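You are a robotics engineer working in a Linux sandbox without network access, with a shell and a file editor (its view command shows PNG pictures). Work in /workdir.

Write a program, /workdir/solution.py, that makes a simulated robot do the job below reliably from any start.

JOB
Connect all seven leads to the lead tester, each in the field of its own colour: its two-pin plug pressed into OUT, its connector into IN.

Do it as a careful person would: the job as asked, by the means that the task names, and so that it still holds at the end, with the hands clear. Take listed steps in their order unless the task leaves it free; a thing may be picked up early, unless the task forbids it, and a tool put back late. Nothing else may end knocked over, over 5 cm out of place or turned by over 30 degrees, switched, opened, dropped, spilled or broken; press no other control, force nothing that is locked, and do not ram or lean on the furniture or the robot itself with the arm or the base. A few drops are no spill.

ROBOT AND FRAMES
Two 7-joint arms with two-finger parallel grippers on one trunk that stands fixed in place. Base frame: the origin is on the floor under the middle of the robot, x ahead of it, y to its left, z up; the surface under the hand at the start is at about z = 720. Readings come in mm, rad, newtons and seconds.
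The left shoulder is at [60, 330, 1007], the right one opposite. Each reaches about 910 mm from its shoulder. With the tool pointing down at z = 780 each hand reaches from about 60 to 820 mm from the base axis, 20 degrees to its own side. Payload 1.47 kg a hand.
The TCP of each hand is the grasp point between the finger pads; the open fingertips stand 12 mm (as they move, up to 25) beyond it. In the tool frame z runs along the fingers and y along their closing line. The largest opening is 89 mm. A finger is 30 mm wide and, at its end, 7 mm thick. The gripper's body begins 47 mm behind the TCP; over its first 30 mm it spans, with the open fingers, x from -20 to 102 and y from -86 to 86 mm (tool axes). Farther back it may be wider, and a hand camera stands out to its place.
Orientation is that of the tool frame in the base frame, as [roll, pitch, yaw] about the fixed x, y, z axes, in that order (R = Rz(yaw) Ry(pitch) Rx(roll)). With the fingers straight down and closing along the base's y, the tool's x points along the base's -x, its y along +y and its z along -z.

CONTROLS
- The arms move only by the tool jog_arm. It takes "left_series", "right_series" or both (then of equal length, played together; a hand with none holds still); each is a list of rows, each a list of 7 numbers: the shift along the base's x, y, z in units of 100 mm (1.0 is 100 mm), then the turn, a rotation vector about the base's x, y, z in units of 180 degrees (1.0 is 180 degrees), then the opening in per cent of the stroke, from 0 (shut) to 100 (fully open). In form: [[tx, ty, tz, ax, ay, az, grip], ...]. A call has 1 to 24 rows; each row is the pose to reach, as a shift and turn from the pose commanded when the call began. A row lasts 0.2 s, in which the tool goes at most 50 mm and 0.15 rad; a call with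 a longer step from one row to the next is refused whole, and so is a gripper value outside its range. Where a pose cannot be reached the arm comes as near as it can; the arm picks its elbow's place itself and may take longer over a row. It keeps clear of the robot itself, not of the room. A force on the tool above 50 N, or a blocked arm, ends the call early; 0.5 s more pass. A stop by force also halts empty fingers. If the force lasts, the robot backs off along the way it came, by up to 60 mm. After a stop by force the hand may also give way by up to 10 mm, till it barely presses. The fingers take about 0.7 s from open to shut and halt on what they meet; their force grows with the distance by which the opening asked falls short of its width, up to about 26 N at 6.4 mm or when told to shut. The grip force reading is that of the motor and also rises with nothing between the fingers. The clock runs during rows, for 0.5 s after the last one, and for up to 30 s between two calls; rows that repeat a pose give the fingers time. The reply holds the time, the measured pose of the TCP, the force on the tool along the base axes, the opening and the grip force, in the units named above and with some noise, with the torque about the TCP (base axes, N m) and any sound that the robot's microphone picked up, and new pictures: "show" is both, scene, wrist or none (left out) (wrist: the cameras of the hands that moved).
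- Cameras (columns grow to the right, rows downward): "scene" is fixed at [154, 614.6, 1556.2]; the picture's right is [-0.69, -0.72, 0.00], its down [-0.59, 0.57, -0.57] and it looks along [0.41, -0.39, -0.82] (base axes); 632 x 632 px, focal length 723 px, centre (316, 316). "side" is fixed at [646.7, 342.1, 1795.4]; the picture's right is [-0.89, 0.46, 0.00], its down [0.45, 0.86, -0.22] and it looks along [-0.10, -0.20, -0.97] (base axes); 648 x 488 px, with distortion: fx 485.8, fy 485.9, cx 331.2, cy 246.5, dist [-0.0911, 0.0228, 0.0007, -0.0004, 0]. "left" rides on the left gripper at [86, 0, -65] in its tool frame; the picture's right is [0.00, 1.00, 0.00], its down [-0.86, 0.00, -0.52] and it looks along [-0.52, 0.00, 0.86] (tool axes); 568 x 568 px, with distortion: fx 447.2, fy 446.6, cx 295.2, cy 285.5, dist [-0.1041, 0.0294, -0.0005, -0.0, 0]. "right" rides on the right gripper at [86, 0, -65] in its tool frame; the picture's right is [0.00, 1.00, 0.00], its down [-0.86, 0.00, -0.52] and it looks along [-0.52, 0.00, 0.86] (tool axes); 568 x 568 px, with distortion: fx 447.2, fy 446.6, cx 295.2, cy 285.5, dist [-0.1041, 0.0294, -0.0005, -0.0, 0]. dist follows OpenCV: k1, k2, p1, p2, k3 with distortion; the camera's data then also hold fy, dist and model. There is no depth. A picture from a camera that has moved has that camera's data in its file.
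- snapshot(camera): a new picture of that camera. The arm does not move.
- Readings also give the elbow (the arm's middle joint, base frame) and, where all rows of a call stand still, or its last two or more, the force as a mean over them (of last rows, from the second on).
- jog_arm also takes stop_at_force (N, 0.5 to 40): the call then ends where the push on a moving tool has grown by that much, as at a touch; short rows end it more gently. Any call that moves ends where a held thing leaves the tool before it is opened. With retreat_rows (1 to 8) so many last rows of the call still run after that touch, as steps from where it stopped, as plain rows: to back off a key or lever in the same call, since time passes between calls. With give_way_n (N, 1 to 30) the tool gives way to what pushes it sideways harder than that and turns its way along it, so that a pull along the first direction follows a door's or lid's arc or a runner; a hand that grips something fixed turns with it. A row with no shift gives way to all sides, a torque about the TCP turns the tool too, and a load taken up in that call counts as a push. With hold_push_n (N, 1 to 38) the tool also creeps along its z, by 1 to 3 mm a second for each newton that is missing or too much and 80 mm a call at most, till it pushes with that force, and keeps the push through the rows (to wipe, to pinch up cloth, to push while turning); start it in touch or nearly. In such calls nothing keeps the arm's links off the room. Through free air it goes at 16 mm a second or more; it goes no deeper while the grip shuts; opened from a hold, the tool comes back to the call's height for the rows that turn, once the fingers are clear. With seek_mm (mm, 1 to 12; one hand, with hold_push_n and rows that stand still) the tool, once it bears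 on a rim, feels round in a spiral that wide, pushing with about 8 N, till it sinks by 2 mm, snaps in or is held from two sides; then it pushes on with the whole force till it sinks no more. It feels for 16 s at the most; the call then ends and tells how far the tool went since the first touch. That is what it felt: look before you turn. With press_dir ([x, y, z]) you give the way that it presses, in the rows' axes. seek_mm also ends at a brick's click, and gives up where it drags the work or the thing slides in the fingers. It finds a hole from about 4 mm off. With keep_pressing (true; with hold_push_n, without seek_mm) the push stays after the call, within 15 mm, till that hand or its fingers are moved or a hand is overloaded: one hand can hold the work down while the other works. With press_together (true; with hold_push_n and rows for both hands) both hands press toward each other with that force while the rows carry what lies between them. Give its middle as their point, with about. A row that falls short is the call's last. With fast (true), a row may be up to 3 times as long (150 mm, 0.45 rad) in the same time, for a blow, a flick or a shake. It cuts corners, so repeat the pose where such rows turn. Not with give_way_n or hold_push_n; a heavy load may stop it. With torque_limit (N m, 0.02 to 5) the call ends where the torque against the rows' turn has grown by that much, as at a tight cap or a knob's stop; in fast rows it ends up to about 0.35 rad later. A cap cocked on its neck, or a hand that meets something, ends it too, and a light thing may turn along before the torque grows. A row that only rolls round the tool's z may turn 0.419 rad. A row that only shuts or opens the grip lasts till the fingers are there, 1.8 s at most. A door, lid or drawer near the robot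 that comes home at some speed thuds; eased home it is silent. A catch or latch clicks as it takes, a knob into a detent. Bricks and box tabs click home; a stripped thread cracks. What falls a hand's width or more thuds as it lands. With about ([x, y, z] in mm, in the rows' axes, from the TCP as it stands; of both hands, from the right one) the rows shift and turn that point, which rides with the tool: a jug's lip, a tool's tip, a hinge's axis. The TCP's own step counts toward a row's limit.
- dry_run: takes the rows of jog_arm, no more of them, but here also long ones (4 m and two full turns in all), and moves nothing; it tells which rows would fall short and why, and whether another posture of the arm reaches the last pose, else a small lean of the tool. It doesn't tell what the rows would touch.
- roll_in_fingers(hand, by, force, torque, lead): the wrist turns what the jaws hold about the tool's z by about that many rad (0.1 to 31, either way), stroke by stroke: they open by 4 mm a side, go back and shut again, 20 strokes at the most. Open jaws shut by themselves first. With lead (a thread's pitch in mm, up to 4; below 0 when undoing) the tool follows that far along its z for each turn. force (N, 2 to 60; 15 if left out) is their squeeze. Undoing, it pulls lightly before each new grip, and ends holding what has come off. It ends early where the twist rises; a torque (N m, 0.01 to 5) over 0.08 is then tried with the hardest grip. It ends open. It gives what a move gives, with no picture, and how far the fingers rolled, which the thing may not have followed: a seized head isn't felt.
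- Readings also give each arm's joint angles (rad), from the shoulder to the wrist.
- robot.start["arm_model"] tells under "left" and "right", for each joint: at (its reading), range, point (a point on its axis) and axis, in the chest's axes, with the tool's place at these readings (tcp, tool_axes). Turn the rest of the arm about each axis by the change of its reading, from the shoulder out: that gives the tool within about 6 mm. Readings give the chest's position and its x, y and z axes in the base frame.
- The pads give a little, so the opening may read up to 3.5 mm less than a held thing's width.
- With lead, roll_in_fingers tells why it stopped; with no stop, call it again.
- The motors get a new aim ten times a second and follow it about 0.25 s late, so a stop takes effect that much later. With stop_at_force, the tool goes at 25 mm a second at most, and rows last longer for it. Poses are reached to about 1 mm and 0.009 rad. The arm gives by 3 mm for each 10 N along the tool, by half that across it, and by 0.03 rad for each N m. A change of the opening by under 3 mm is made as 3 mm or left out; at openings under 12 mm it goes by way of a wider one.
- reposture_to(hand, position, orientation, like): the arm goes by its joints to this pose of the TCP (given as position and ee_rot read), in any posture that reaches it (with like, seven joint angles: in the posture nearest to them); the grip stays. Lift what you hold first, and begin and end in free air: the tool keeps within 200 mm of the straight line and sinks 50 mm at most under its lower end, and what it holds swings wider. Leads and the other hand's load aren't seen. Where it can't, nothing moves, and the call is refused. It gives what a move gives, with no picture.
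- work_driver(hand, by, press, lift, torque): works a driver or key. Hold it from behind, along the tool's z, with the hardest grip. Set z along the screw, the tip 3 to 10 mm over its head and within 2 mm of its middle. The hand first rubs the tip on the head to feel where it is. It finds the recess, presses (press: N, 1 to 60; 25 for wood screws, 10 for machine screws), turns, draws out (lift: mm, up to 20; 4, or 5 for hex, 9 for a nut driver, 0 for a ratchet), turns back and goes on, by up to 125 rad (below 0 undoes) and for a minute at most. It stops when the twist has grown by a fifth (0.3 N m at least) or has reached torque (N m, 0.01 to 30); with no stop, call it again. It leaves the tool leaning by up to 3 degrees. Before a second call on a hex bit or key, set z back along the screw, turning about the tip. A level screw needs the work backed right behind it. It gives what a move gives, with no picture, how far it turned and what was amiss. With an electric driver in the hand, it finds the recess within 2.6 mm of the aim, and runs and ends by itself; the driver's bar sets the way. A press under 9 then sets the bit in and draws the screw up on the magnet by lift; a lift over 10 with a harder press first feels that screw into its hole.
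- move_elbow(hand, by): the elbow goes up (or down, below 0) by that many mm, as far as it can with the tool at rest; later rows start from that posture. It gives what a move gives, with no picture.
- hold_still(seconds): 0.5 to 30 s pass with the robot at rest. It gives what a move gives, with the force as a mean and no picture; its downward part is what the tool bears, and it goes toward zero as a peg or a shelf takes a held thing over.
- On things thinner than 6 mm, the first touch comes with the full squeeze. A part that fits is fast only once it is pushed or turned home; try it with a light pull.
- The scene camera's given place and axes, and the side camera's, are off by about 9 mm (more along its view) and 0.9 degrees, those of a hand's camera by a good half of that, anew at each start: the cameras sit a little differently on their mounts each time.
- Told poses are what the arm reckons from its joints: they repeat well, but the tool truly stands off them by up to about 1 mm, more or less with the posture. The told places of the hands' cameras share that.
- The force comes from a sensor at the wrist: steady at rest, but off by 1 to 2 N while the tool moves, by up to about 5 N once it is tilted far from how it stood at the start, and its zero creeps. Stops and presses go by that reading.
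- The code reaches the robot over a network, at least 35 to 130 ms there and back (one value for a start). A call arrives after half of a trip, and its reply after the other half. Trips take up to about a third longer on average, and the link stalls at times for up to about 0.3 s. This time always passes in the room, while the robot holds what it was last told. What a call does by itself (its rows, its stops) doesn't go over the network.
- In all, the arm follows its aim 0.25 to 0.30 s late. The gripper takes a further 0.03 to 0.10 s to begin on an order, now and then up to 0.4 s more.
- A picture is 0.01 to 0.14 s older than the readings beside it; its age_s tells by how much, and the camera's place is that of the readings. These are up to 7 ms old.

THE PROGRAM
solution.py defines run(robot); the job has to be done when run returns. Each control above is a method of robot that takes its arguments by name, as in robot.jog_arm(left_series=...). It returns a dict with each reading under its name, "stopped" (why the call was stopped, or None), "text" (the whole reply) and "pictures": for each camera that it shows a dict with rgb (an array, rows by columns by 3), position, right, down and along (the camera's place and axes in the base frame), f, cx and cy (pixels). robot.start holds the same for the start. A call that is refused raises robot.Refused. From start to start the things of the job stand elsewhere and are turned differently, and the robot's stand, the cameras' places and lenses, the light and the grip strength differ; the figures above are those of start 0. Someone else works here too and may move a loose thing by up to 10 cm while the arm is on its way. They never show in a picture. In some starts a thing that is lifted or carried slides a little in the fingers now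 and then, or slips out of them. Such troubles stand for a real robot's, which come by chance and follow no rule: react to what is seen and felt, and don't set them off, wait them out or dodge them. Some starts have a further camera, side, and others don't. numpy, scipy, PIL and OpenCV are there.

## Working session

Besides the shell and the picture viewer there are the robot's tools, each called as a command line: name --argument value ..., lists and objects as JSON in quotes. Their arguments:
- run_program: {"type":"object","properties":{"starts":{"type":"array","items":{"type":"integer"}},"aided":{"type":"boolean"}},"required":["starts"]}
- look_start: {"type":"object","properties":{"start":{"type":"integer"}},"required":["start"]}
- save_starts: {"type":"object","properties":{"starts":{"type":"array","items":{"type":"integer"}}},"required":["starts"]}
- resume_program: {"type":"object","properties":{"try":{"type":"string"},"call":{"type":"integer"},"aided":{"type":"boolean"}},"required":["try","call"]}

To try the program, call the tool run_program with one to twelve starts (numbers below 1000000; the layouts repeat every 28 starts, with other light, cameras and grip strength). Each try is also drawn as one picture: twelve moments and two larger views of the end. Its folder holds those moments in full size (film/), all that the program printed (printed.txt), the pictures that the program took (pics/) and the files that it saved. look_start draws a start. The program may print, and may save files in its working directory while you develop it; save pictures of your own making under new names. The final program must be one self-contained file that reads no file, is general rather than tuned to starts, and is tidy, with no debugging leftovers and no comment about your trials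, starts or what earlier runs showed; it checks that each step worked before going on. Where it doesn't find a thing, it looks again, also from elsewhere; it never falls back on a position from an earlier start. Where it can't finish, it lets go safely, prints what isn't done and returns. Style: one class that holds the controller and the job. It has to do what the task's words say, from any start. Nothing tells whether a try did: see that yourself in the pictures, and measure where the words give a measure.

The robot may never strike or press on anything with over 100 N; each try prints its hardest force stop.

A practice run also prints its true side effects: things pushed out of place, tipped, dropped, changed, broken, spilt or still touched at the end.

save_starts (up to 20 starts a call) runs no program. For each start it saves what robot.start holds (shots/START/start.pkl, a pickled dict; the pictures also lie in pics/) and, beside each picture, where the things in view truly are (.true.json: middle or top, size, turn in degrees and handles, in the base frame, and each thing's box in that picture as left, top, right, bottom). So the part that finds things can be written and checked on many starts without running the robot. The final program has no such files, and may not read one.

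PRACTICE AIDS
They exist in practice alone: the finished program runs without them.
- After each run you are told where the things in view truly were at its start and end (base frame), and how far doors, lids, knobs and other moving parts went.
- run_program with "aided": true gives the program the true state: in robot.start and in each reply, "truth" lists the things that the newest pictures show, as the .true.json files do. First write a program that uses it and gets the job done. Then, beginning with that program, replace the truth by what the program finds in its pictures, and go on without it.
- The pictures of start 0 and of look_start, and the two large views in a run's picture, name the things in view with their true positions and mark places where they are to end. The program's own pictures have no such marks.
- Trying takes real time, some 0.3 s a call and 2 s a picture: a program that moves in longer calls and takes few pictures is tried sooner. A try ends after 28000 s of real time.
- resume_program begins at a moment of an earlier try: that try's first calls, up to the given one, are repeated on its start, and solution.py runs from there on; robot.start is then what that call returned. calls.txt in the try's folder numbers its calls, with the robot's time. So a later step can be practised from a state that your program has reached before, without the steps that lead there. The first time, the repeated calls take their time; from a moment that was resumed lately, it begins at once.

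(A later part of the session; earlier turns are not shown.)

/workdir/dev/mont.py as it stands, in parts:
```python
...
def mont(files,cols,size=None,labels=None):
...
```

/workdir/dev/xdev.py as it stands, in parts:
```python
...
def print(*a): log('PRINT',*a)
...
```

run_program --starts '[336,337,338,343,344,345,346,347,348,354,355,356]'

```text
start 336: the program ran to its end; ended at 1106 s after 508 calls; force stops 0; side effects: none; picture: runs/039_start336/film.png
truly, at the start (base frame, mm): black lead middle [629.0, -224.0, 723.0]; black lead plug middle [604.0, -115.0, 727.0], turned 0.0 degrees; black lead connector middle [656.0, -117.0, 727.0], turned 0.0 degrees; red lead middle [720.0, 461.0, 723.0]; red lead plug middle [767.0, 359.0, 727.0], turned -142.0 degrees; red lead connector middle [807.0, 393.0, 727.0], turned -142.0 degrees; white lead middle [477.0, -209.0, 723.0]; white lead plug middle [448.0, -100.0, 727.0], turned 1.0 degrees; white lead connector middle [501.0, -101.0, 727.0], turned 1.0 degrees; blue lead middle [368.0, 503.0, 723.0]; blue lead plug middle [404.0, 397.0, 727.0], turned -148.0 degrees; blue lead connector middle [447.0, 426.0, 727.0], turned -148.0 degrees; brown lead middle [802.0, 78.0, 723.0]; brown lead plug middle [758.0, 180.0, 727.0], turned 10.0 degrees; brown lead connector middle [810.0, 188.0, 727.0], turned 10.0 degrees; green lead middle [695.0, 386.0, 723.0]
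truly, at the end (base frame, mm): black lead middle [563.0, 259.0, 868.0]; black lead plug middle [556.0, 287.0, 785.0], turned 100.0 degrees; black lead connector middle [501.0, 277.0, 787.0], turned 99.0 degrees; red lead middle [524.0, 209.0, 819.0]; red lead plug middle [565.0, 240.0, 785.0], turned 100.0 degrees; red lead connector middle [510.0, 229.0, 788.0], turned 100.0 degrees; white lead middle [580.0, 149.0, 846.0]; white lead plug middle [573.0, 192.0, 785.0], turned 100.0 degrees; white lead connector middle [518.0, 183.0, 787.0], turned 99.0 degrees; blue lead middle [535.0, 120.0, 812.0]; blue lead plug middle [581.0, 145.0, 785.0], turned 100.0 degrees; blue lead connector middle [526.0, 136.0, 787.0], turned 99.0 degrees; brown lead middle [587.0, 58.0, 826.0]; brown lead plug middle [589.0, 98.0, 785.0], turned 100.0 degrees; brown lead connector middle [534.0, 88.0, 787.0], turned 99.0 degrees; green lead middle [563.0, 29.0, 817.0]
All seven leads are connected.

start 337: the program ran to its end; ended at 1066 s after 550 calls; force stops 0; side effects: none; picture: runs/039_start337/film.png
truly, at the start (base frame, mm): black lead middle [721.0, -104.0, 723.0]; black lead plug middle [715.0, -4.0, 727.0], turned 5.0 degrees; black lead connector middle [767.0, -1.0, 727.0], turned 5.0 degrees; red lead middle [796.0, 397.0, 723.0]; red lead plug middle [804.0, 285.0, 727.0], turned -163.0 degrees; red lead connector middle [853.0, 302.0, 727.0], turned -163.0 degrees; white lead middle [460.0, -197.0, 723.0]; white lead plug middle [388.0, -112.0, 727.0], turned 27.0 degrees; white lead connector middle [436.0, -90.0, 727.0], turned 27.0 degrees; blue lead middle [562.0, 534.0, 723.0]; blue lead plug middle [496.0, 444.0, 727.0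], turned 157.0 degrees; blue lead connector middle [545.0, 425.0, 727.0], turned 157.0 degrees; brown lead middle [715.0, 179.0, 723.0]; brown lead plug middle [676.0, 284.0, 727.0], turned 7.0 degrees; brown lead connector middle [728.0, 288.0, 727.0], turned 7.0 degrees; green lead middle [670.0, 510.0, 723.0]
truly, at the end (base frame, mm): black lead middle [462.0, 291.0, 806.0]; black lead plug middle [520.0, 305.0, 785.0], turned 102.0 degrees; black lead connector middle [465.0, 294.0, 787.0], turned 102.0 degrees; red lead middle [480.0, 244.0, 805.0]; red lead plug middle [530.0, 258.0, 785.0], turned 102.0 degrees; red lead connector middle [475.0, 247.0, 787.0], turned 101.0 degrees; white lead middle [547.0, 185.0, 868.0]; white lead plug middle [540.0, 211.0, 785.0], turned 102.0 degrees; white lead connector middle [485.0, 200.0, 787.0], turned 101.0 degrees; blue lead middle [524.0, 137.0, 815.0]; blue lead plug middle [549.0, 164.0, 785.0], turned 102.0 degrees; blue lead connector middle [495.0, 153.0, 787.0], turned 101.0 degrees; brown lead middle [557.0, 81.0, 820.0]; brown lead plug middle [559.0, 117.0, 785.0], turned 102.0 degrees; brown lead connector middle [504.0, 106.0, 787.0], turned 101.0 degrees; green lead middle [531.0, 40.0, 806.0]
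All seven leads are connected.

start 338: the program ran to its end; ended at 1272 s after 625 calls; force stops 0; side effects: none; picture: runs/039_start338/film.png
truly, at the start (base frame, mm): black lead middle [632.0, -274.0, 724.0]; black lead plug middle [604.0, -165.0, 727.0], turned 0.0 degrees; black lead connector middle [659.0, -168.0, 728.0], turned 2.0 degrees; red lead middle [807.0, 397.0, 723.0]; red lead plug middle [766.0, 292.0, 727.0], turned 172.0 degrees; red lead connector middle [818.0, 287.0, 727.0], turned 172.0 degrees; white lead middle [551.0, -256.0, 723.0]; white lead plug middle [498.0, -157.0, 727.0], turned 15.0 degrees; white lead connector middle [549.0, -146.0, 727.0], turned 15.0 degrees; blue lead middle [556.0, 473.0, 723.0]; blue lead plug middle [496.0, 379.0, 727.0], turned 161.0 degrees; blue lead connector middle [546.0, 364.0, 727.0], turned 161.0 degrees; brown lead middle [789.0, 24.0, 723.0]; brown lead plug middle [745.0, 127.0, 727.0], turned 10.0 degrees; brown lead connector middle [797.0, 134.0, 727.0], turned 10.0 degrees; green lead middle [676.0, 407.0, 723.0]
truly, at the end (base frame, mm): black lead middle [514.0, 190.0, 831.0]; black lead plug middle [560.0, 231.0, 785.0], turned -91.0 degrees; black lead connector middle [504.0, 233.0, 787.0], turned -92.0 degrees; red lead middle [527.0, 161.0, 815.0]; red lead plug middle [559.0, 183.0, 785.0], turned 89.0 degrees; red lead connector middle [503.0, 184.0, 787.0], turned 88.0 degrees; white lead middle [548.0, 94.0, 824.0]; white lead plug middle [558.0, 135.0, 785.0], turned 89.0 degrees; white lead connector middle [502.0, 136.0, 787.0], turned 88.0 degrees; blue lead middle [522.0, 67.0, 810.0]; blue lead plug middle [557.0, 87.0, 785.0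], turned 89.0 degrees; blue lead connector middle [501.0, 89.0, 787.0], turned 87.0 degrees; brown lead middle [547.0, 5.0, 819.0]; brown lead plug middle [556.0, 39.0, 785.0], turned 89.0 degrees; brown lead connector middle [500.0, 41.0, 787.0], turned 88.0 degrees; green lead middle [510.0, -25.0, 807.0]
white setback: stopped in row 1 (right hand): the force on the tool changed by as much as was asked; the commanded pose now lies on the row's line, as far along as the tool got
white setback: stopped in row 1 (right hand): the force on the tool changed by as much as was asked; the commanded pose now lies on the row's line, as far along as the tool got
black setback: it is not where it was
black setback: it does not lie as it seemed to
All seven leads are connected.

start 343: the program ran to its end; ended at 1510 s after 685 calls; force stops 0; side effects: none; picture: runs/039_start343/film.png
truly, at the start (base frame, mm): black lead middle [698.0, -157.0, 726.0]; black lead plug middle [727.0, -51.0, 727.0], turned -25.0 degrees; black lead connector middle [773.0, -75.0, 727.0], turned -25.0 degrees; red lead middle [698.0, 436.0, 723.0]; red lead plug middle [736.0, 330.0, 727.0], turned -147.0 degrees; red lead connector middle [778.0, 360.0, 727.0], turned -147.0 degrees; white lead middle [442.0, -250.0, 723.0]; white lead plug middle [413.0, -142.0, 727.0], turned 2.0 degrees; white lead connector middle [465.0, -142.0, 727.0], turned 2.0 degrees; blue lead middle [399.0, 446.0, 723.0]; blue lead plug middle [382.0, 336.0, 727.0], turned -175.0 degrees; blue lead connector middle [434.0, 342.0, 727.0], turned -175.0 degrees; brown lead middle [763.0, 109.0, 723.0]; brown lead plug middle [748.0, 220.0, 727.0], turned -5.0 degrees; brown lead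 connector middle [799.0, 213.0, 727.0], turned -5.0 degrees; green lead middle [507.0, 430.0, 723.0]
truly, at the end (base frame, mm): black lead middle [603.0, 173.0, 859.0]; black lead plug middle [600.0, 215.0, 785.0], turned 94.0 degrees; black lead connector middle [544.0, 212.0, 787.0], turned 93.0 degrees; red lead middle [547.0, 158.0, 804.0]; red lead plug middle [603.0, 167.0, 785.0], turned 94.0 degrees; red lead connector middle [547.0, 163.0, 787.0], turned 93.0 degrees; white lead middle [614.0, 101.0, 870.0]; white lead plug middle [606.0, 119.0, 785.0], turned 94.0 degrees; white lead connector middle [550.0, 116.0, 787.0], turned 93.0 degrees; blue lead middle [576.0, 47.0, 810.0]; blue lead plug middle [609.0, 71.0, 785.0], turned 94.0 degrees; blue lead connector middle [553.0, 68.0, 787.0], turned 92.0 degrees; brown lead middle [604.0, -17.0, 821.0]; brown lead plug middle [612.0, 23.0, 785.0], turned 94.0 degrees; brown lead connector middle [556.0, 20.0, 787.0], turned 92.0 degrees; green lead middle [598.0, -63.0, 838.0]
green setback: it does not go in
green setback: stopped in row 7 (left hand): the held thing left the tool; the commanded pose is now the measured one
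white setback: it does not lie as it seemed to
black setback: it does not lie as it seemed to
All seven leads are connected.

start 344: the program ran to its end; ended at 1144 s after 537 calls; force stops 0; side effects: none; picture: runs/039_start344/film.png
truly, at the start (base frame, mm): black lead middle [704.0, -223.0, 724.0]; black lead plug middle [676.0, -122.0, 727.0], turned 11.0 degrees; black lead connector middle [727.0, -114.0, 727.0], turned 11.0 degrees; red lead middle [729.0, 424.0, 723.0]; red lead plug middle [736.0, 312.0, 727.0], turned -163.0 degrees; red lead connector middle [785.0, 329.0, 727.0], turned -163.0 degrees; white lead middle [542.0, -320.0, 723.0]; white lead plug middle [494.0, -218.0, 727.0], turned 12.0 degrees; white lead connector middle [545.0, -209.0, 727.0], turned 12.0 degrees; blue lead middle [409.0, 352.0, 723.0]; blue lead plug middle [392.0, 242.0, 727.0], turned -176.0 degrees; blue lead connector middle [443.0, 248.0, 727.0], turned -176.0 degrees; brown lead middle [750.0, 29.0, 723.0]; brown lead plug middle [683.0, 118.0, 727.0], turned 24.0 degrees; brown lead connector middle [731.0, 138.0, 727.0], turned 24.0 degrees; green lead middle [628.0, 408.0, 723.0]
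truly, at the end (base frame, mm): black lead middle [577.0, 150.0, 851.0]; black lead plug middle [570.0, 185.0, 785.0], turned 89.0 degrees; black lead connector middle [514.0, 186.0, 787.0], turned 88.0 degrees; red lead middle [512.0, 130.0, 807.0]; red lead plug middle [569.0, 137.0, 785.0], turned 89.0 degrees; red lead connector middle [513.0, 138.0, 788.0], turned 89.0 degrees; white lead middle [564.0, 47.0, 855.0]; white lead plug middle [568.0, 90.0, 785.0], turned 89.0 degrees; white lead connector middle [512.0, 90.0, 787.0], turned 88.0 degrees; blue lead middle [537.0, 18.0, 815.0]; blue lead plug middle [568.0, 41.0, 785.0], turned 89.0 degrees; blue lead connector middle [512.0, 42.0, 787.0], turned 88.0 degrees; brown lead middle [561.0, -41.0, 820.0]; brown lead plug middle [567.0, -7.0, 785.0], turned 89.0 degrees; brown lead connector middle [511.0, -6.0, 787.0], turned 89.0 degrees; green lead middle [520.0, -74.0, 805.0]
black setback: it does not lie as it seemed to
All seven leads are connected.

start 345: the program ran to its end; ended at 1429 s after 653 calls; force stops 0; side effects: none; picture: runs/039_start345/film.png
truly, at the start (base frame, mm): black lead middle [640.0, -243.0, 723.0]; black lead plug middle [605.0, -137.0, 727.0], turned 5.0 degrees; black lead connector middle [657.0, -134.0, 727.0], turned 5.0 degrees; red lead middle [714.0, 464.0, 723.0]; red lead plug middle [720.0, 351.0, 727.0], turned -163.0 degrees; red lead connector middle [769.0, 368.0, 727.0], turned -163.0 degrees; white lead middle [447.0, -248.0, 723.0]; white lead plug middle [452.0, -137.0, 727.0], turned -15.0 degrees; white lead connector middle [501.0, -152.0, 727.0], turned -15.0 degrees; blue lead middle [382.0, 339.0, 723.0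]; blue lead plug middle [379.0, 227.0, 727.0], turned -168.0 degrees; blue lead connector middle [430.0, 239.0, 727.0], turned -168.0 degrees; brown lead middle [771.0, 0.0, 723.0]; brown lead plug middle [726.0, 102.0, 727.0], turned 11.0 degrees; brown lead connector middle [777.0, 110.0, 727.0], turned 11.0 degrees; green lead middle [638.0, 487.0, 723.0]
truly, at the end (base frame, mm): black lead middle [588.0, 244.0, 854.0]; black lead plug middle [578.0, 260.0, 785.0], turned 99.0 degrees; black lead connector middle [523.0, 251.0, 787.0], turned 99.0 degrees; red lead middle [533.0, 196.0, 807.0]; red lead plug middle [586.0, 211.0, 786.0], turned 99.0 degrees; red lead connector middle [530.0, 204.0, 787.0], turned 98.0 degrees; white lead middle [599.0, 129.0, 862.0]; white lead plug middle [593.0, 165.0, 785.0], turned 99.0 degrees; white lead connector middle [537.0, 156.0, 787.0], turned 97.0 degrees; blue lead middle [558.0, 82.0, 805.0]; blue lead plug middle [600.0, 117.0, 785.0], turned 99.0 degrees; blue lead connector middle [545.0, 108.0, 787.0], turned 99.0 degrees; brown lead middle [604.0, 34.0, 819.0]; brown lead plug middle [607.0, 70.0, 785.0], turned 99.0 degrees; brown lead connector middle [552.0, 62.0, 787.0], turned 97.0 degrees; green lead middle [575.0, -8.0, 805.0]
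black setback: it does not go in
All seven leads are connected.

start 346: the program ran to its end; ended at 1104 s after 556 calls; force stops 0; side effects: none; picture: runs/039_start346/film.png
truly, at the start (base frame, mm): black lead middle [630.0, -324.0, 723.0]; black lead plug middle [604.0, -215.0, 727.0], turned 0.0 degrees; black lead connector middle [656.0, -217.0, 727.0], turned 0.0 degrees; red lead middle [814.0, 372.0, 723.0]; red lead plug middle [746.0, 283.0, 727.0], turned 157.0 degrees; red lead connector middle [794.0, 264.0, 727.0], turned 157.0 degrees; white lead middle [547.0, -281.0, 723.0]; white lead plug middle [471.0, -200.0, 727.0], turned 30.0 degrees; white lead connector middle [517.0, -175.0, 727.0], turned 30.0 degrees; blue lead middle [548.0, 446.0, 723.0]; blue lead plug middle [494.0, 348.0, 727.0], turned 165.0 degrees; blue lead connector middle [545.0, 336.0, 727.0], turned 165.0 degrees; brown lead middle [813.0, 10.0, 723.0]; brown lead plug middle [741.0, 95.0, 727.0], turned 27.0 degrees; brown lead connector middle [788.0, 117.0, 727.0], turned 27.0 degrees; green lead middle [668.0, 439.0, 723.0]
truly, at the end (base frame, mm): black lead middle [584.0, 187.0, 870.0]; black lead plug middle [578.0, 210.0, 785.0], turned 96.0 degrees; black lead connector middle [522.0, 204.0, 787.0], turned 95.0 degrees; red lead middle [532.0, 152.0, 807.0]; red lead plug middle [583.0, 162.0, 785.0], turned 96.0 degrees; red lead connector middle [528.0, 156.0, 787.0], turned 96.0 degrees; white lead middle [597.0, 72.0, 844.0]; white lead plug middle [588.0, 115.0, 785.0], turned 96.0 degrees; white lead connector middle [532.0, 109.0, 787.0], turned 95.0 degrees; blue lead middle [554.0, 36.0, 810.0]; blue lead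 plug middle [593.0, 67.0, 785.0], turned 96.0 degrees; blue lead connector middle [537.0, 62.0, 788.0], turned 96.0 degrees; brown lead middle [592.0, -16.0, 818.0]; brown lead plug middle [598.0, 19.0, 785.0], turned 96.0 degrees; brown lead connector middle [542.0, 14.0, 787.0], turned 96.0 degrees; green lead middle [562.0, -51.0, 809.0]
All seven leads are connected.

start 347: the program ran to its end; ended at 1250 s after 603 calls; force stops 0; side effects: none; picture: runs/039_start347/film.png
truly, at the start (base frame, mm): black lead middle [629.0, -314.0, 723.0]; black lead plug middle [601.0, -206.0, 727.0], turned 1.0 degrees; black lead connector middle [653.0, -207.0, 727.0], turned 1.0 degrees; red lead middle [725.0, 428.0, 723.0]; red lead plug middle [726.0, 316.0, 727.0], turned -166.0 degrees; red lead connector middle [776.0, 331.0, 727.0], turned -166.0 degrees; white lead middle [397.0, -313.0, 723.0]; white lead plug middle [412.0, -203.0, 727.0], turned -21.0 degrees; white lead connector middle [460.0, -223.0, 727.0], turned -21.0 degrees; blue lead middle [453.0, 430.0, 723.0]; blue lead plug middle [431.0, 320.0, 727.0], turned -178.0 degrees; blue lead connector middle [483.0, 324.0, 727.0], turned -178.0 degrees; brown lead middle [704.0, -28.0, 723.0]; brown lead plug middle [708.0, 84.0, 727.0], turned -15.0 degrees; brown lead connector middle [758.0, 68.0, 727.0], turned -15.0 degrees; green lead middle [699.0, 308.0, 723.0]
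truly, at the end (base frame, mm): black lead middle [537.0, 153.0, 869.0]; black lead plug middle [538.0, 180.0, 785.0], turned 86.0 degrees; black lead connector middle [481.0, 184.0, 788.0], turned 86.0 degrees; red lead middle [480.0, 132.0, 806.0]; red lead plug middle [535.0, 132.0, 785.0], turned 86.0 degrees; red lead connector middle [479.0, 136.0, 787.0], turned 85.0 degrees; white lead middle [522.0, 48.0, 862.0]; white lead plug middle [532.0, 84.0, 785.0], turned 86.0 degrees; white lead connector middle [475.0, 88.0, 787.0], turned 86.0 degrees; blue lead middle [472.0, 37.0, 805.0]; blue lead plug middle [528.0, 36.0, 786.0], turned 86.0 degrees; blue lead connector middle [473.0, 39.0, 787.0], turned 85.0 degrees; brown lead middle [525.0, -50.0, 857.0]; brown lead plug middle [525.0, -12.0, 785.0], turned 86.0 degrees; brown lead connector middle [469.0, -9.0, 787.0], turned 85.0 degrees; green lead middle [495.0, -27.0, 820.0]
brown setback: stopped in row 1 (left hand): the force on the tool changed by as much as was asked; the commanded pose now lies on the row's line, as far along as the tool got
brown setback: stopped in row 1 (left hand): the force on the tool changed by as much as was asked; the commanded pose now lies on the row's line, as far along as the tool got
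All seven leads are connected.

start 348: the program ran to its end; ended at 1605 s after 724 calls; force stops 0; side effects: none; picture: runs/039_start348/film.png
truly, at the start (base frame, mm): black lead middle [626.0, -298.0, 724.0]; black lead plug middle [611.0, -189.0, 728.0], turned -5.0 degrees; black lead connector middle [654.0, -192.0, 727.0], turned -2.0 degrees; red lead middle [796.0, 430.0, 723.0]; red lead plug middle [729.0, 339.0, 727.0], turned 157.0 degrees; red lead connector middle [778.0, 321.0, 727.0], turned 157.0 degrees; white lead middle [577.0, -303.0, 724.0]; white lead plug middle [500.0, -223.0, 727.0], turned 30.0 degrees; white lead connector middle [545.0, -196.0, 727.0], turned 30.0 degrees; blue lead middle [560.0, 462.0, 723.0]; blue lead plug middle [473.0, 391.0, 727.0], turned 142.0 degrees; blue lead connector middle [516.0, 361.0, 727.0], turned 142.0 degrees; brown lead middle [706.0, 113.0, 723.0]; brown lead plug middle [748.0, 216.0, 727.0], turned -35.0 degrees; brown lead connector middle [789.0, 185.0, 727.0], turned -35.0 degrees; green lead middle [666.0, 491.0, 723.0]
truly, at the end (base frame, mm): black lead middle [560.0, 179.0, 837.0]; black lead plug middle [574.0, 223.0, 785.0], turned -79.0 degrees; black lead connector middle [519.0, 212.0, 787.0], turned 100.0 degrees; red lead middle [589.0, 150.0, 836.0]; red lead plug middle [584.0, 175.0, 785.0], turned -79.0 degrees; red lead connector middle [529.0, 165.0, 787.0], turned 100.0 degrees; white lead middle [611.0, 95.0, 849.0]; white lead plug middle [593.0, 128.0, 785.0], turned 101.0 degrees; white lead connector middle [538.0, 117.0, 788.0], turned 101.0 degrees; blue lead middle [576.0, 54.0, 814.0]; blue lead plug middle [602.0, 81.0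, 785.0], turned 101.0 degrees; blue lead connector middle [547.0, 71.0, 787.0], turned 100.0 degrees; brown lead middle [609.0, -3.0, 825.0]; brown lead plug middle [612.0, 34.0, 785.0], turned 101.0 degrees; brown lead connector middle [557.0, 23.0, 787.0], turned 100.0 degrees; green lead middle [567.0, -26.0, 813.0]
red setback: it does not go in
black setback: it is not where it was
All seven leads are connected.

start 354: the program ran to its end; ended at 1147 s after 585 calls; force stops 0; side effects: none; picture: runs/039_start354/film.png
truly, at the start (base frame, mm): black lead middle [683.0, -165.0, 723.0]; black lead plug middle [725.0, -73.0, 727.0], turned -22.0 degrees; black lead connector middle [772.0, -94.0, 727.0], turned -22.0 degrees; red lead middle [856.0, 376.0, 723.0]; red lead plug middle [782.0, 292.0, 727.0], turned 152.0 degrees; red lead connector middle [829.0, 270.0, 727.0], turned 152.0 degrees; white lead middle [392.0, -255.0, 723.0]; white lead plug middle [418.0, -147.0, 727.0], turned -27.0 degrees; white lead connector middle [464.0, -172.0, 727.0], turned -27.0 degrees; blue lead middle [519.0, 453.0, 723.0]; blue lead plug middle [454.0, 362.0, 727.0], turned 158.0 degrees; blue lead connector middle [503.0, 344.0, 727.0], turned 158.0 degrees; brown lead middle [619.0, 110.0, 723.0]; brown lead plug middle [661.0, 213.0, 727.0], turned -36.0 degrees; brown lead connector middle [703.0, 181.0, 727.0], turned -36.0 degrees; green lead middle [611.0, 461.0, 723.0]
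truly, at the end (base frame, mm): black lead middle [481.0, 247.0, 808.0]; black lead plug middle [539.0, 257.0, 785.0], turned 96.0 degrees; black lead connector middle [484.0, 250.0, 787.0], turned 97.0 degrees; red lead middle [505.0, 159.0, 826.0]; red lead plug middle [544.0, 209.0, 785.0], turned 96.0 degrees; red lead connector middle [488.0, 203.0, 787.0], turned 96.0 degrees; white lead middle [551.0, 120.0, 856.0]; white lead plug middle [550.0, 161.0, 785.0], turned 96.0 degrees; white lead connector middle [494.0, 155.0, 787.0], turned 95.0 degrees; blue lead middle [526.0, 90.0, 815.0]; blue lead plug middle [555.0, 113.0, 785.0], turned 96.0 degrees; blue lead connector middle [499.0, 107.0, 787.0], turned 95.0 degrees; brown lead middle [553.0, 27.0, 824.0]; brown lead plug middle [560.0, 66.0, 785.0], turned 96.0 degrees; brown lead connector middle [504.0, 59.0, 787.0], turned 95.0 degrees; green lead middle [524.0, -5.0, 807.0]
All seven leads are connected.

start 355: the program ran to its end; ended at 1131 s after 543 calls; force stops 0; side effects: none; picture: runs/039_start355/film.png
truly, at the start (base frame, mm): black lead middle [632.0, -270.0, 723.0]; black lead plug middle [604.0, -162.0, 727.0], turned 1.0 degrees; black lead connector middle [656.0, -163.0, 727.0], turned 1.0 degrees; red lead middle [779.0, 434.0, 723.0]; red lead plug middle [724.0, 336.0, 727.0], turned 164.0 degrees; red lead connector middle [774.0, 324.0, 727.0], turned 164.0 degrees; white lead middle [396.0, -179.0, 723.0]; white lead plug middle [403.0, -68.0, 727.0], turned -17.0 degrees; white lead connector middle [452.0, -85.0, 727.0], turned -17.0 degrees; blue lead middle [516.0, 467.0, 723.0]; blue lead plug middle [475.0, 362.0, 727.0], turned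 172.0 degrees; blue lead connector middle [527.0, 357.0, 727.0], turned 172.0 degrees; brown lead middle [749.0, 34.0, 723.0]; brown lead plug middle [745.0, 146.0, 727.0], turned -12.0 degrees; brown lead connector middle [796.0, 134.0, 727.0], turned -12.0 degrees; green lead middle [724.0, 355.0, 725.0]
truly, at the end (base frame, mm): black lead middle [614.0, 221.0, 863.0]; black lead plug middle [618.0, 257.0, 785.0], turned 85.0 degrees; black lead connector middle [562.0, 261.0, 787.0], turned 84.0 degrees; red lead middle [555.0, 204.0, 807.0]; red lead plug middle [613.0, 208.0, 785.0], turned 85.0 degrees; red lead connector middle [558.0, 213.0, 787.0], turned 85.0 degrees; white lead middle [599.0, 124.0, 863.0]; white lead plug middle [609.0, 161.0, 785.0], turned 85.0 degrees; white lead connector middle [553.0, 166.0, 787.0], turned 84.0 degrees; blue lead middle [572.0, 94.0, 815.0]; blue lead plug middle [605.0, 113.0, 785.0], turned 85.0 degrees; blue lead connector middle [549.0, 118.0, 787.0], turned 84.0 degrees; brown lead middle [589.0, 32.0, 818.0]; brown lead plug middle [601.0, 65.0, 785.0], turned 85.0 degrees; brown lead connector middle [545.0, 70.0, 787.0], turned 84.0 degrees; green lead middle [549.0, 6.0, 805.0]
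All seven leads are connected.

start 356: the program ran to its end; ended at 1159 s after 544 calls; force stops 0; side effects: none; picture: runs/039_start356/film.png
truly, at the start (base frame, mm): black lead middle [630.0, -374.0, 723.0]; black lead plug middle [604.0, -265.0, 727.0], turned 0.0 degrees; black lead connector middle [656.0, -267.0, 727.0], turned 0.0 degrees; red lead middle [810.0, 323.0, 723.0]; red lead plug middle [734.0, 240.0, 727.0], turned 151.0 degrees; red lead connector middle [780.0, 217.0, 727.0], turned 151.0 degrees; white lead middle [442.0, -340.0, 723.0]; white lead plug middle [442.0, -228.0, 727.0], turned -13.0 degrees; white lead connector middle [492.0, -242.0, 727.0], turned -13.0 degrees; blue lead middle [474.0, 376.0, 723.0]; blue lead plug middle [466.0, 264.0, 727.0], turned -171.0 degrees; blue lead connector middle [517.0, 274.0, 727.0], turned -171.0 degrees; brown lead middle [777.0, -25.0, 723.0]; brown lead plug middle [715.0, 68.0, 727.0], turned 21.0 degrees; brown lead connector middle [764.0, 84.0, 727.0], turned 21.0 degrees; green lead middle [619.0, 356.0, 723.0]
truly, at the end (base frame, mm): black lead middle [593.0, 113.0, 865.0]; black lead plug middle [602.0, 147.0, 785.0], turned 80.0 degrees; black lead connector middle [546.0, 157.0, 787.0], turned 79.0 degrees; red lead middle [533.0, 102.0, 805.0]; red lead plug middle [593.0, 100.0, 785.0], turned 80.0 degrees; red lead connector middle [538.0, 109.0, 787.0], turned 79.0 degrees; white lead middle [573.0, 14.0, 861.0]; white lead plug middle [585.0, 53.0, 785.0], turned 80.0 degrees; white lead connector middle [529.0, 63.0, 787.0], turned 79.0 degrees; blue lead middle [541.0, -14.0, 815.0]; blue lead plug middle [576.0, 5.0, 785.0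], turned 80.0 degrees; blue lead connector middle [521.0, 15.0, 787.0], turned 79.0 degrees; brown lead middle [556.0, -75.0, 820.0]; brown lead plug middle [568.0, -42.0, 785.0], turned 80.0 degrees; brown lead connector middle [513.0, -32.0, 787.0], turned 79.0 degrees; green lead middle [514.0, -100.0, 807.0]
All seven leads are connected.
```

```bash
cd /workdir; ls runs/039_start336 runs/039_start336/film; ls runs/039_start336/pics | tail -8; python -c "
from PIL import Image; print(Image.open('runs/039_start336/film.png').size)"; cat dev/pm.py
```

```text
runs/039_start336:
calls.txt
film
film.png
pics
printed.txt
solution.py

runs/039_start336/film:
00_0s.png
01_37s.png
02_76s.png
03_137s.png
04_183s.png
05_268s.png
06_340s.png
07_473s.png
08_588s.png
09_813s.png
10_957s.png
11_1106s.png
550_left.json
550_left.png
552_left.json
552_left.png
556_right.json
556_right.png
558_right.json
558_right.png
(1280, 1000)
# pm.py cols size TRY:START n|a-b ... -> montage of a final-form try's pictures
import sys,glob,cv2,os,numpy as np
sys.path.insert(0,'/workdir/dev'); from mont import mont
cols,size=int(sys.argv[1]),int(sys.argv[2]); fs=[];names=[]
for a in sys.argv[3:]:
    if ':' in a: t,s=a.split(':'); allf=sorted(glob.glob(f'/workdir/runs/{t}_start{s}/pics/*.png'),key=lambda f:int(os.path.basename(f).split('_')[0])); num=[int(os.path.basename(f).split('_')[0]) for f in allf]; continue
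    if '-' in a: lo,hi=map(int,a.split('-')); sel=[f for f,n in zip(allf,num) if lo<=n<=hi]
    else: sel=[[f for f,n in zip(allf,num) if n<=int(a)][-1]]
    fs+=sel; names+=[s+':'+os.path.basename(f)[:-4] for f in sel]
cv2.imwrite('/workdir/view/a.png',mont([(255*(cv2.imread(f)/255.)**0.8).astype(np.uint8) for f in fs],cols,size,names))
```

View /workdir/runs/039_start343/film.png

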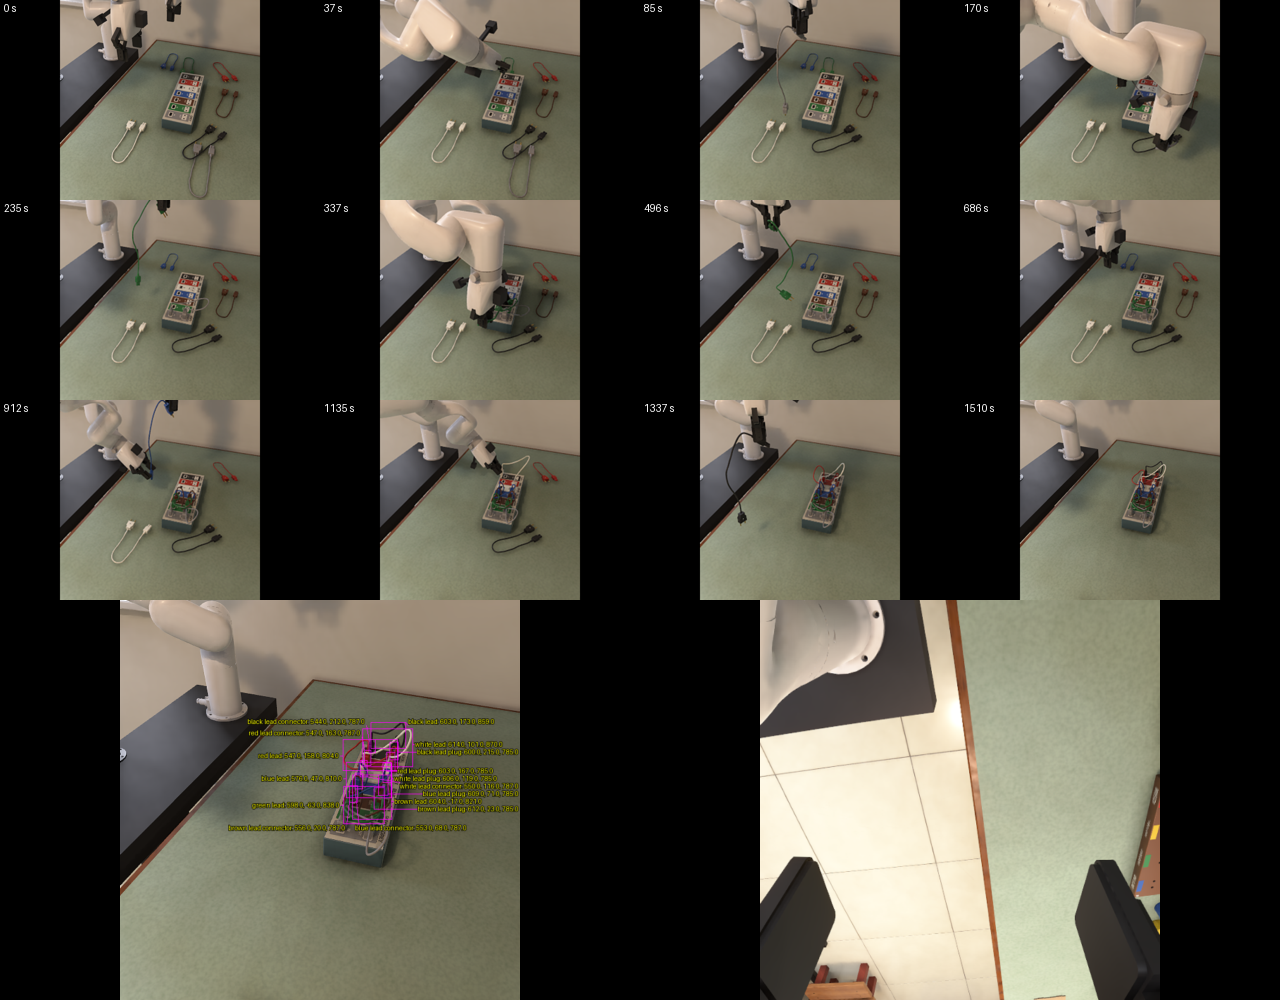

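```bash
cd /workdir; cat > dev/ends.py <<'E'
# ends.py TRY -> last-but-one inspection picture (right hand) of each start
import sys,glob,cv2,os,numpy as np
sys.path.insert(0,'/workdir/dev'); from mont import mont
ims=[];names=[]
for d in sorted(glob.glob(f'/workdir/runs/{sys.argv[1]}_start*')):
    fs=sorted(glob.glob(d+'/pics/*_right.png'),key=lambda f:int(os.path.basename(f).split('_')[0]))
    a=cv2.imread(fs[-2])[90:410,135:455]; ims.append(cv2.resize((255*(a/255.)**0.8).astype(np.uint8),(440,440),interpolation=cv2.INTER_CUBIC)); names.append(d.split('start')[1])
cv2.imwrite('/workdir/view/a.png',mont(ims,4,440,names))
E
python dev/ends.py 039; for d in runs/039_*; do echo $d $(grep -ac "snap" $d/calls.txt) ; done; head -c 1500 runs/039_start343/calls.txt
```

```text
runs/039_start336 116
runs/039_start337 131
runs/039_start338 151
runs/039_start343 153
runs/039_start344 129
runs/039_start345 141
runs/039_start346 122
runs/039_start347 139
runs/039_start348 161
runs/039_start354 136
runs/039_start355 119
runs/039_start356 129
1 3.1 s reposture_to
2 4.9 s reposture_to
3 5.9 s jog_arm
4 6.0 s snapshot
5 7.6 s jog_arm
6 7.7 s snapshot
7 10.1 s jog_arm
8 10.2 s snapshot
9 12.4 s jog_arm
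10 12.5 s snapshot
11 14.5 s reposture_to
12 17.0 s jog_arm
13 17.1 s snapshot
14 18.5 s jog_arm
15 18.6 s snapshot
16 20.7 s jog_arm
17 20.8 s snapshot
18 22.3 s jog_arm
19 22.4 s snapshot
20 25.0 s jog_arm
21 25.1 s snapshot
22 27.1 s jog_arm
23 27.2 s snapshot
24 30.6 s jog_arm
25 30.8 s snapshot
26 35.2 s jog_arm
27 35.3 s snapshot
28 36.9 s jog_arm
29 39.0 s reposture_to
30 43.0 s jog_arm
31 43.1 s snapshot
32 45.5 s jog_arm
33 45.6 s snapshot
34 48.5 s jog_arm
35 48.5 s snapshot
36 50.5 s jog_arm
37 50.6 s snapshot
38 68.7 s jog_arm
39 70.8 s reposture_to
40 74.5 s jog_arm
41 74.7 s snapshot
42 76.9 s jog_arm
43 78.6 s jog_arm
44 80.4 s jog_arm
45 85.4 s jog_arm
46 87.4 s jog_arm
47 93.9 s reposture_to
48 94.9 s jog_arm
49 95.0 s snapshot
50 96.1 s hold_still
51 96.2 s snapshot
52 102.8 s hold_still
53 103.0 s snapshot
54 104.1 s hold_still
55 104.2 s snapshot
56 110.8 s hold_still
57 110.9 s snapshot
58 112.0 s hold_still
59 112.1 s snapshot
60 113.5 s hold_still
61 113.6 s snapshot
62 113.7 s snapshot
63 115.7 s jog_arm
64 121.9 s reposture_to
65 122.7 s jog_arm
66 122.8 s snapshot
67 123.1 s snapshot
68 126.8 s jog_arm
69 126.9 s snapshot
70 129.3 s jog_arm
71 130.7 s jog_arm
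72 131.9 s jog_arm
73 132.8 s jog_arm
74 143.2 s jog_arm
75 145.6 s jog_arm
76 147.9 s jog_arm
77 155.1 s jog_arm
78 169.7 s jog_arm
79 
```

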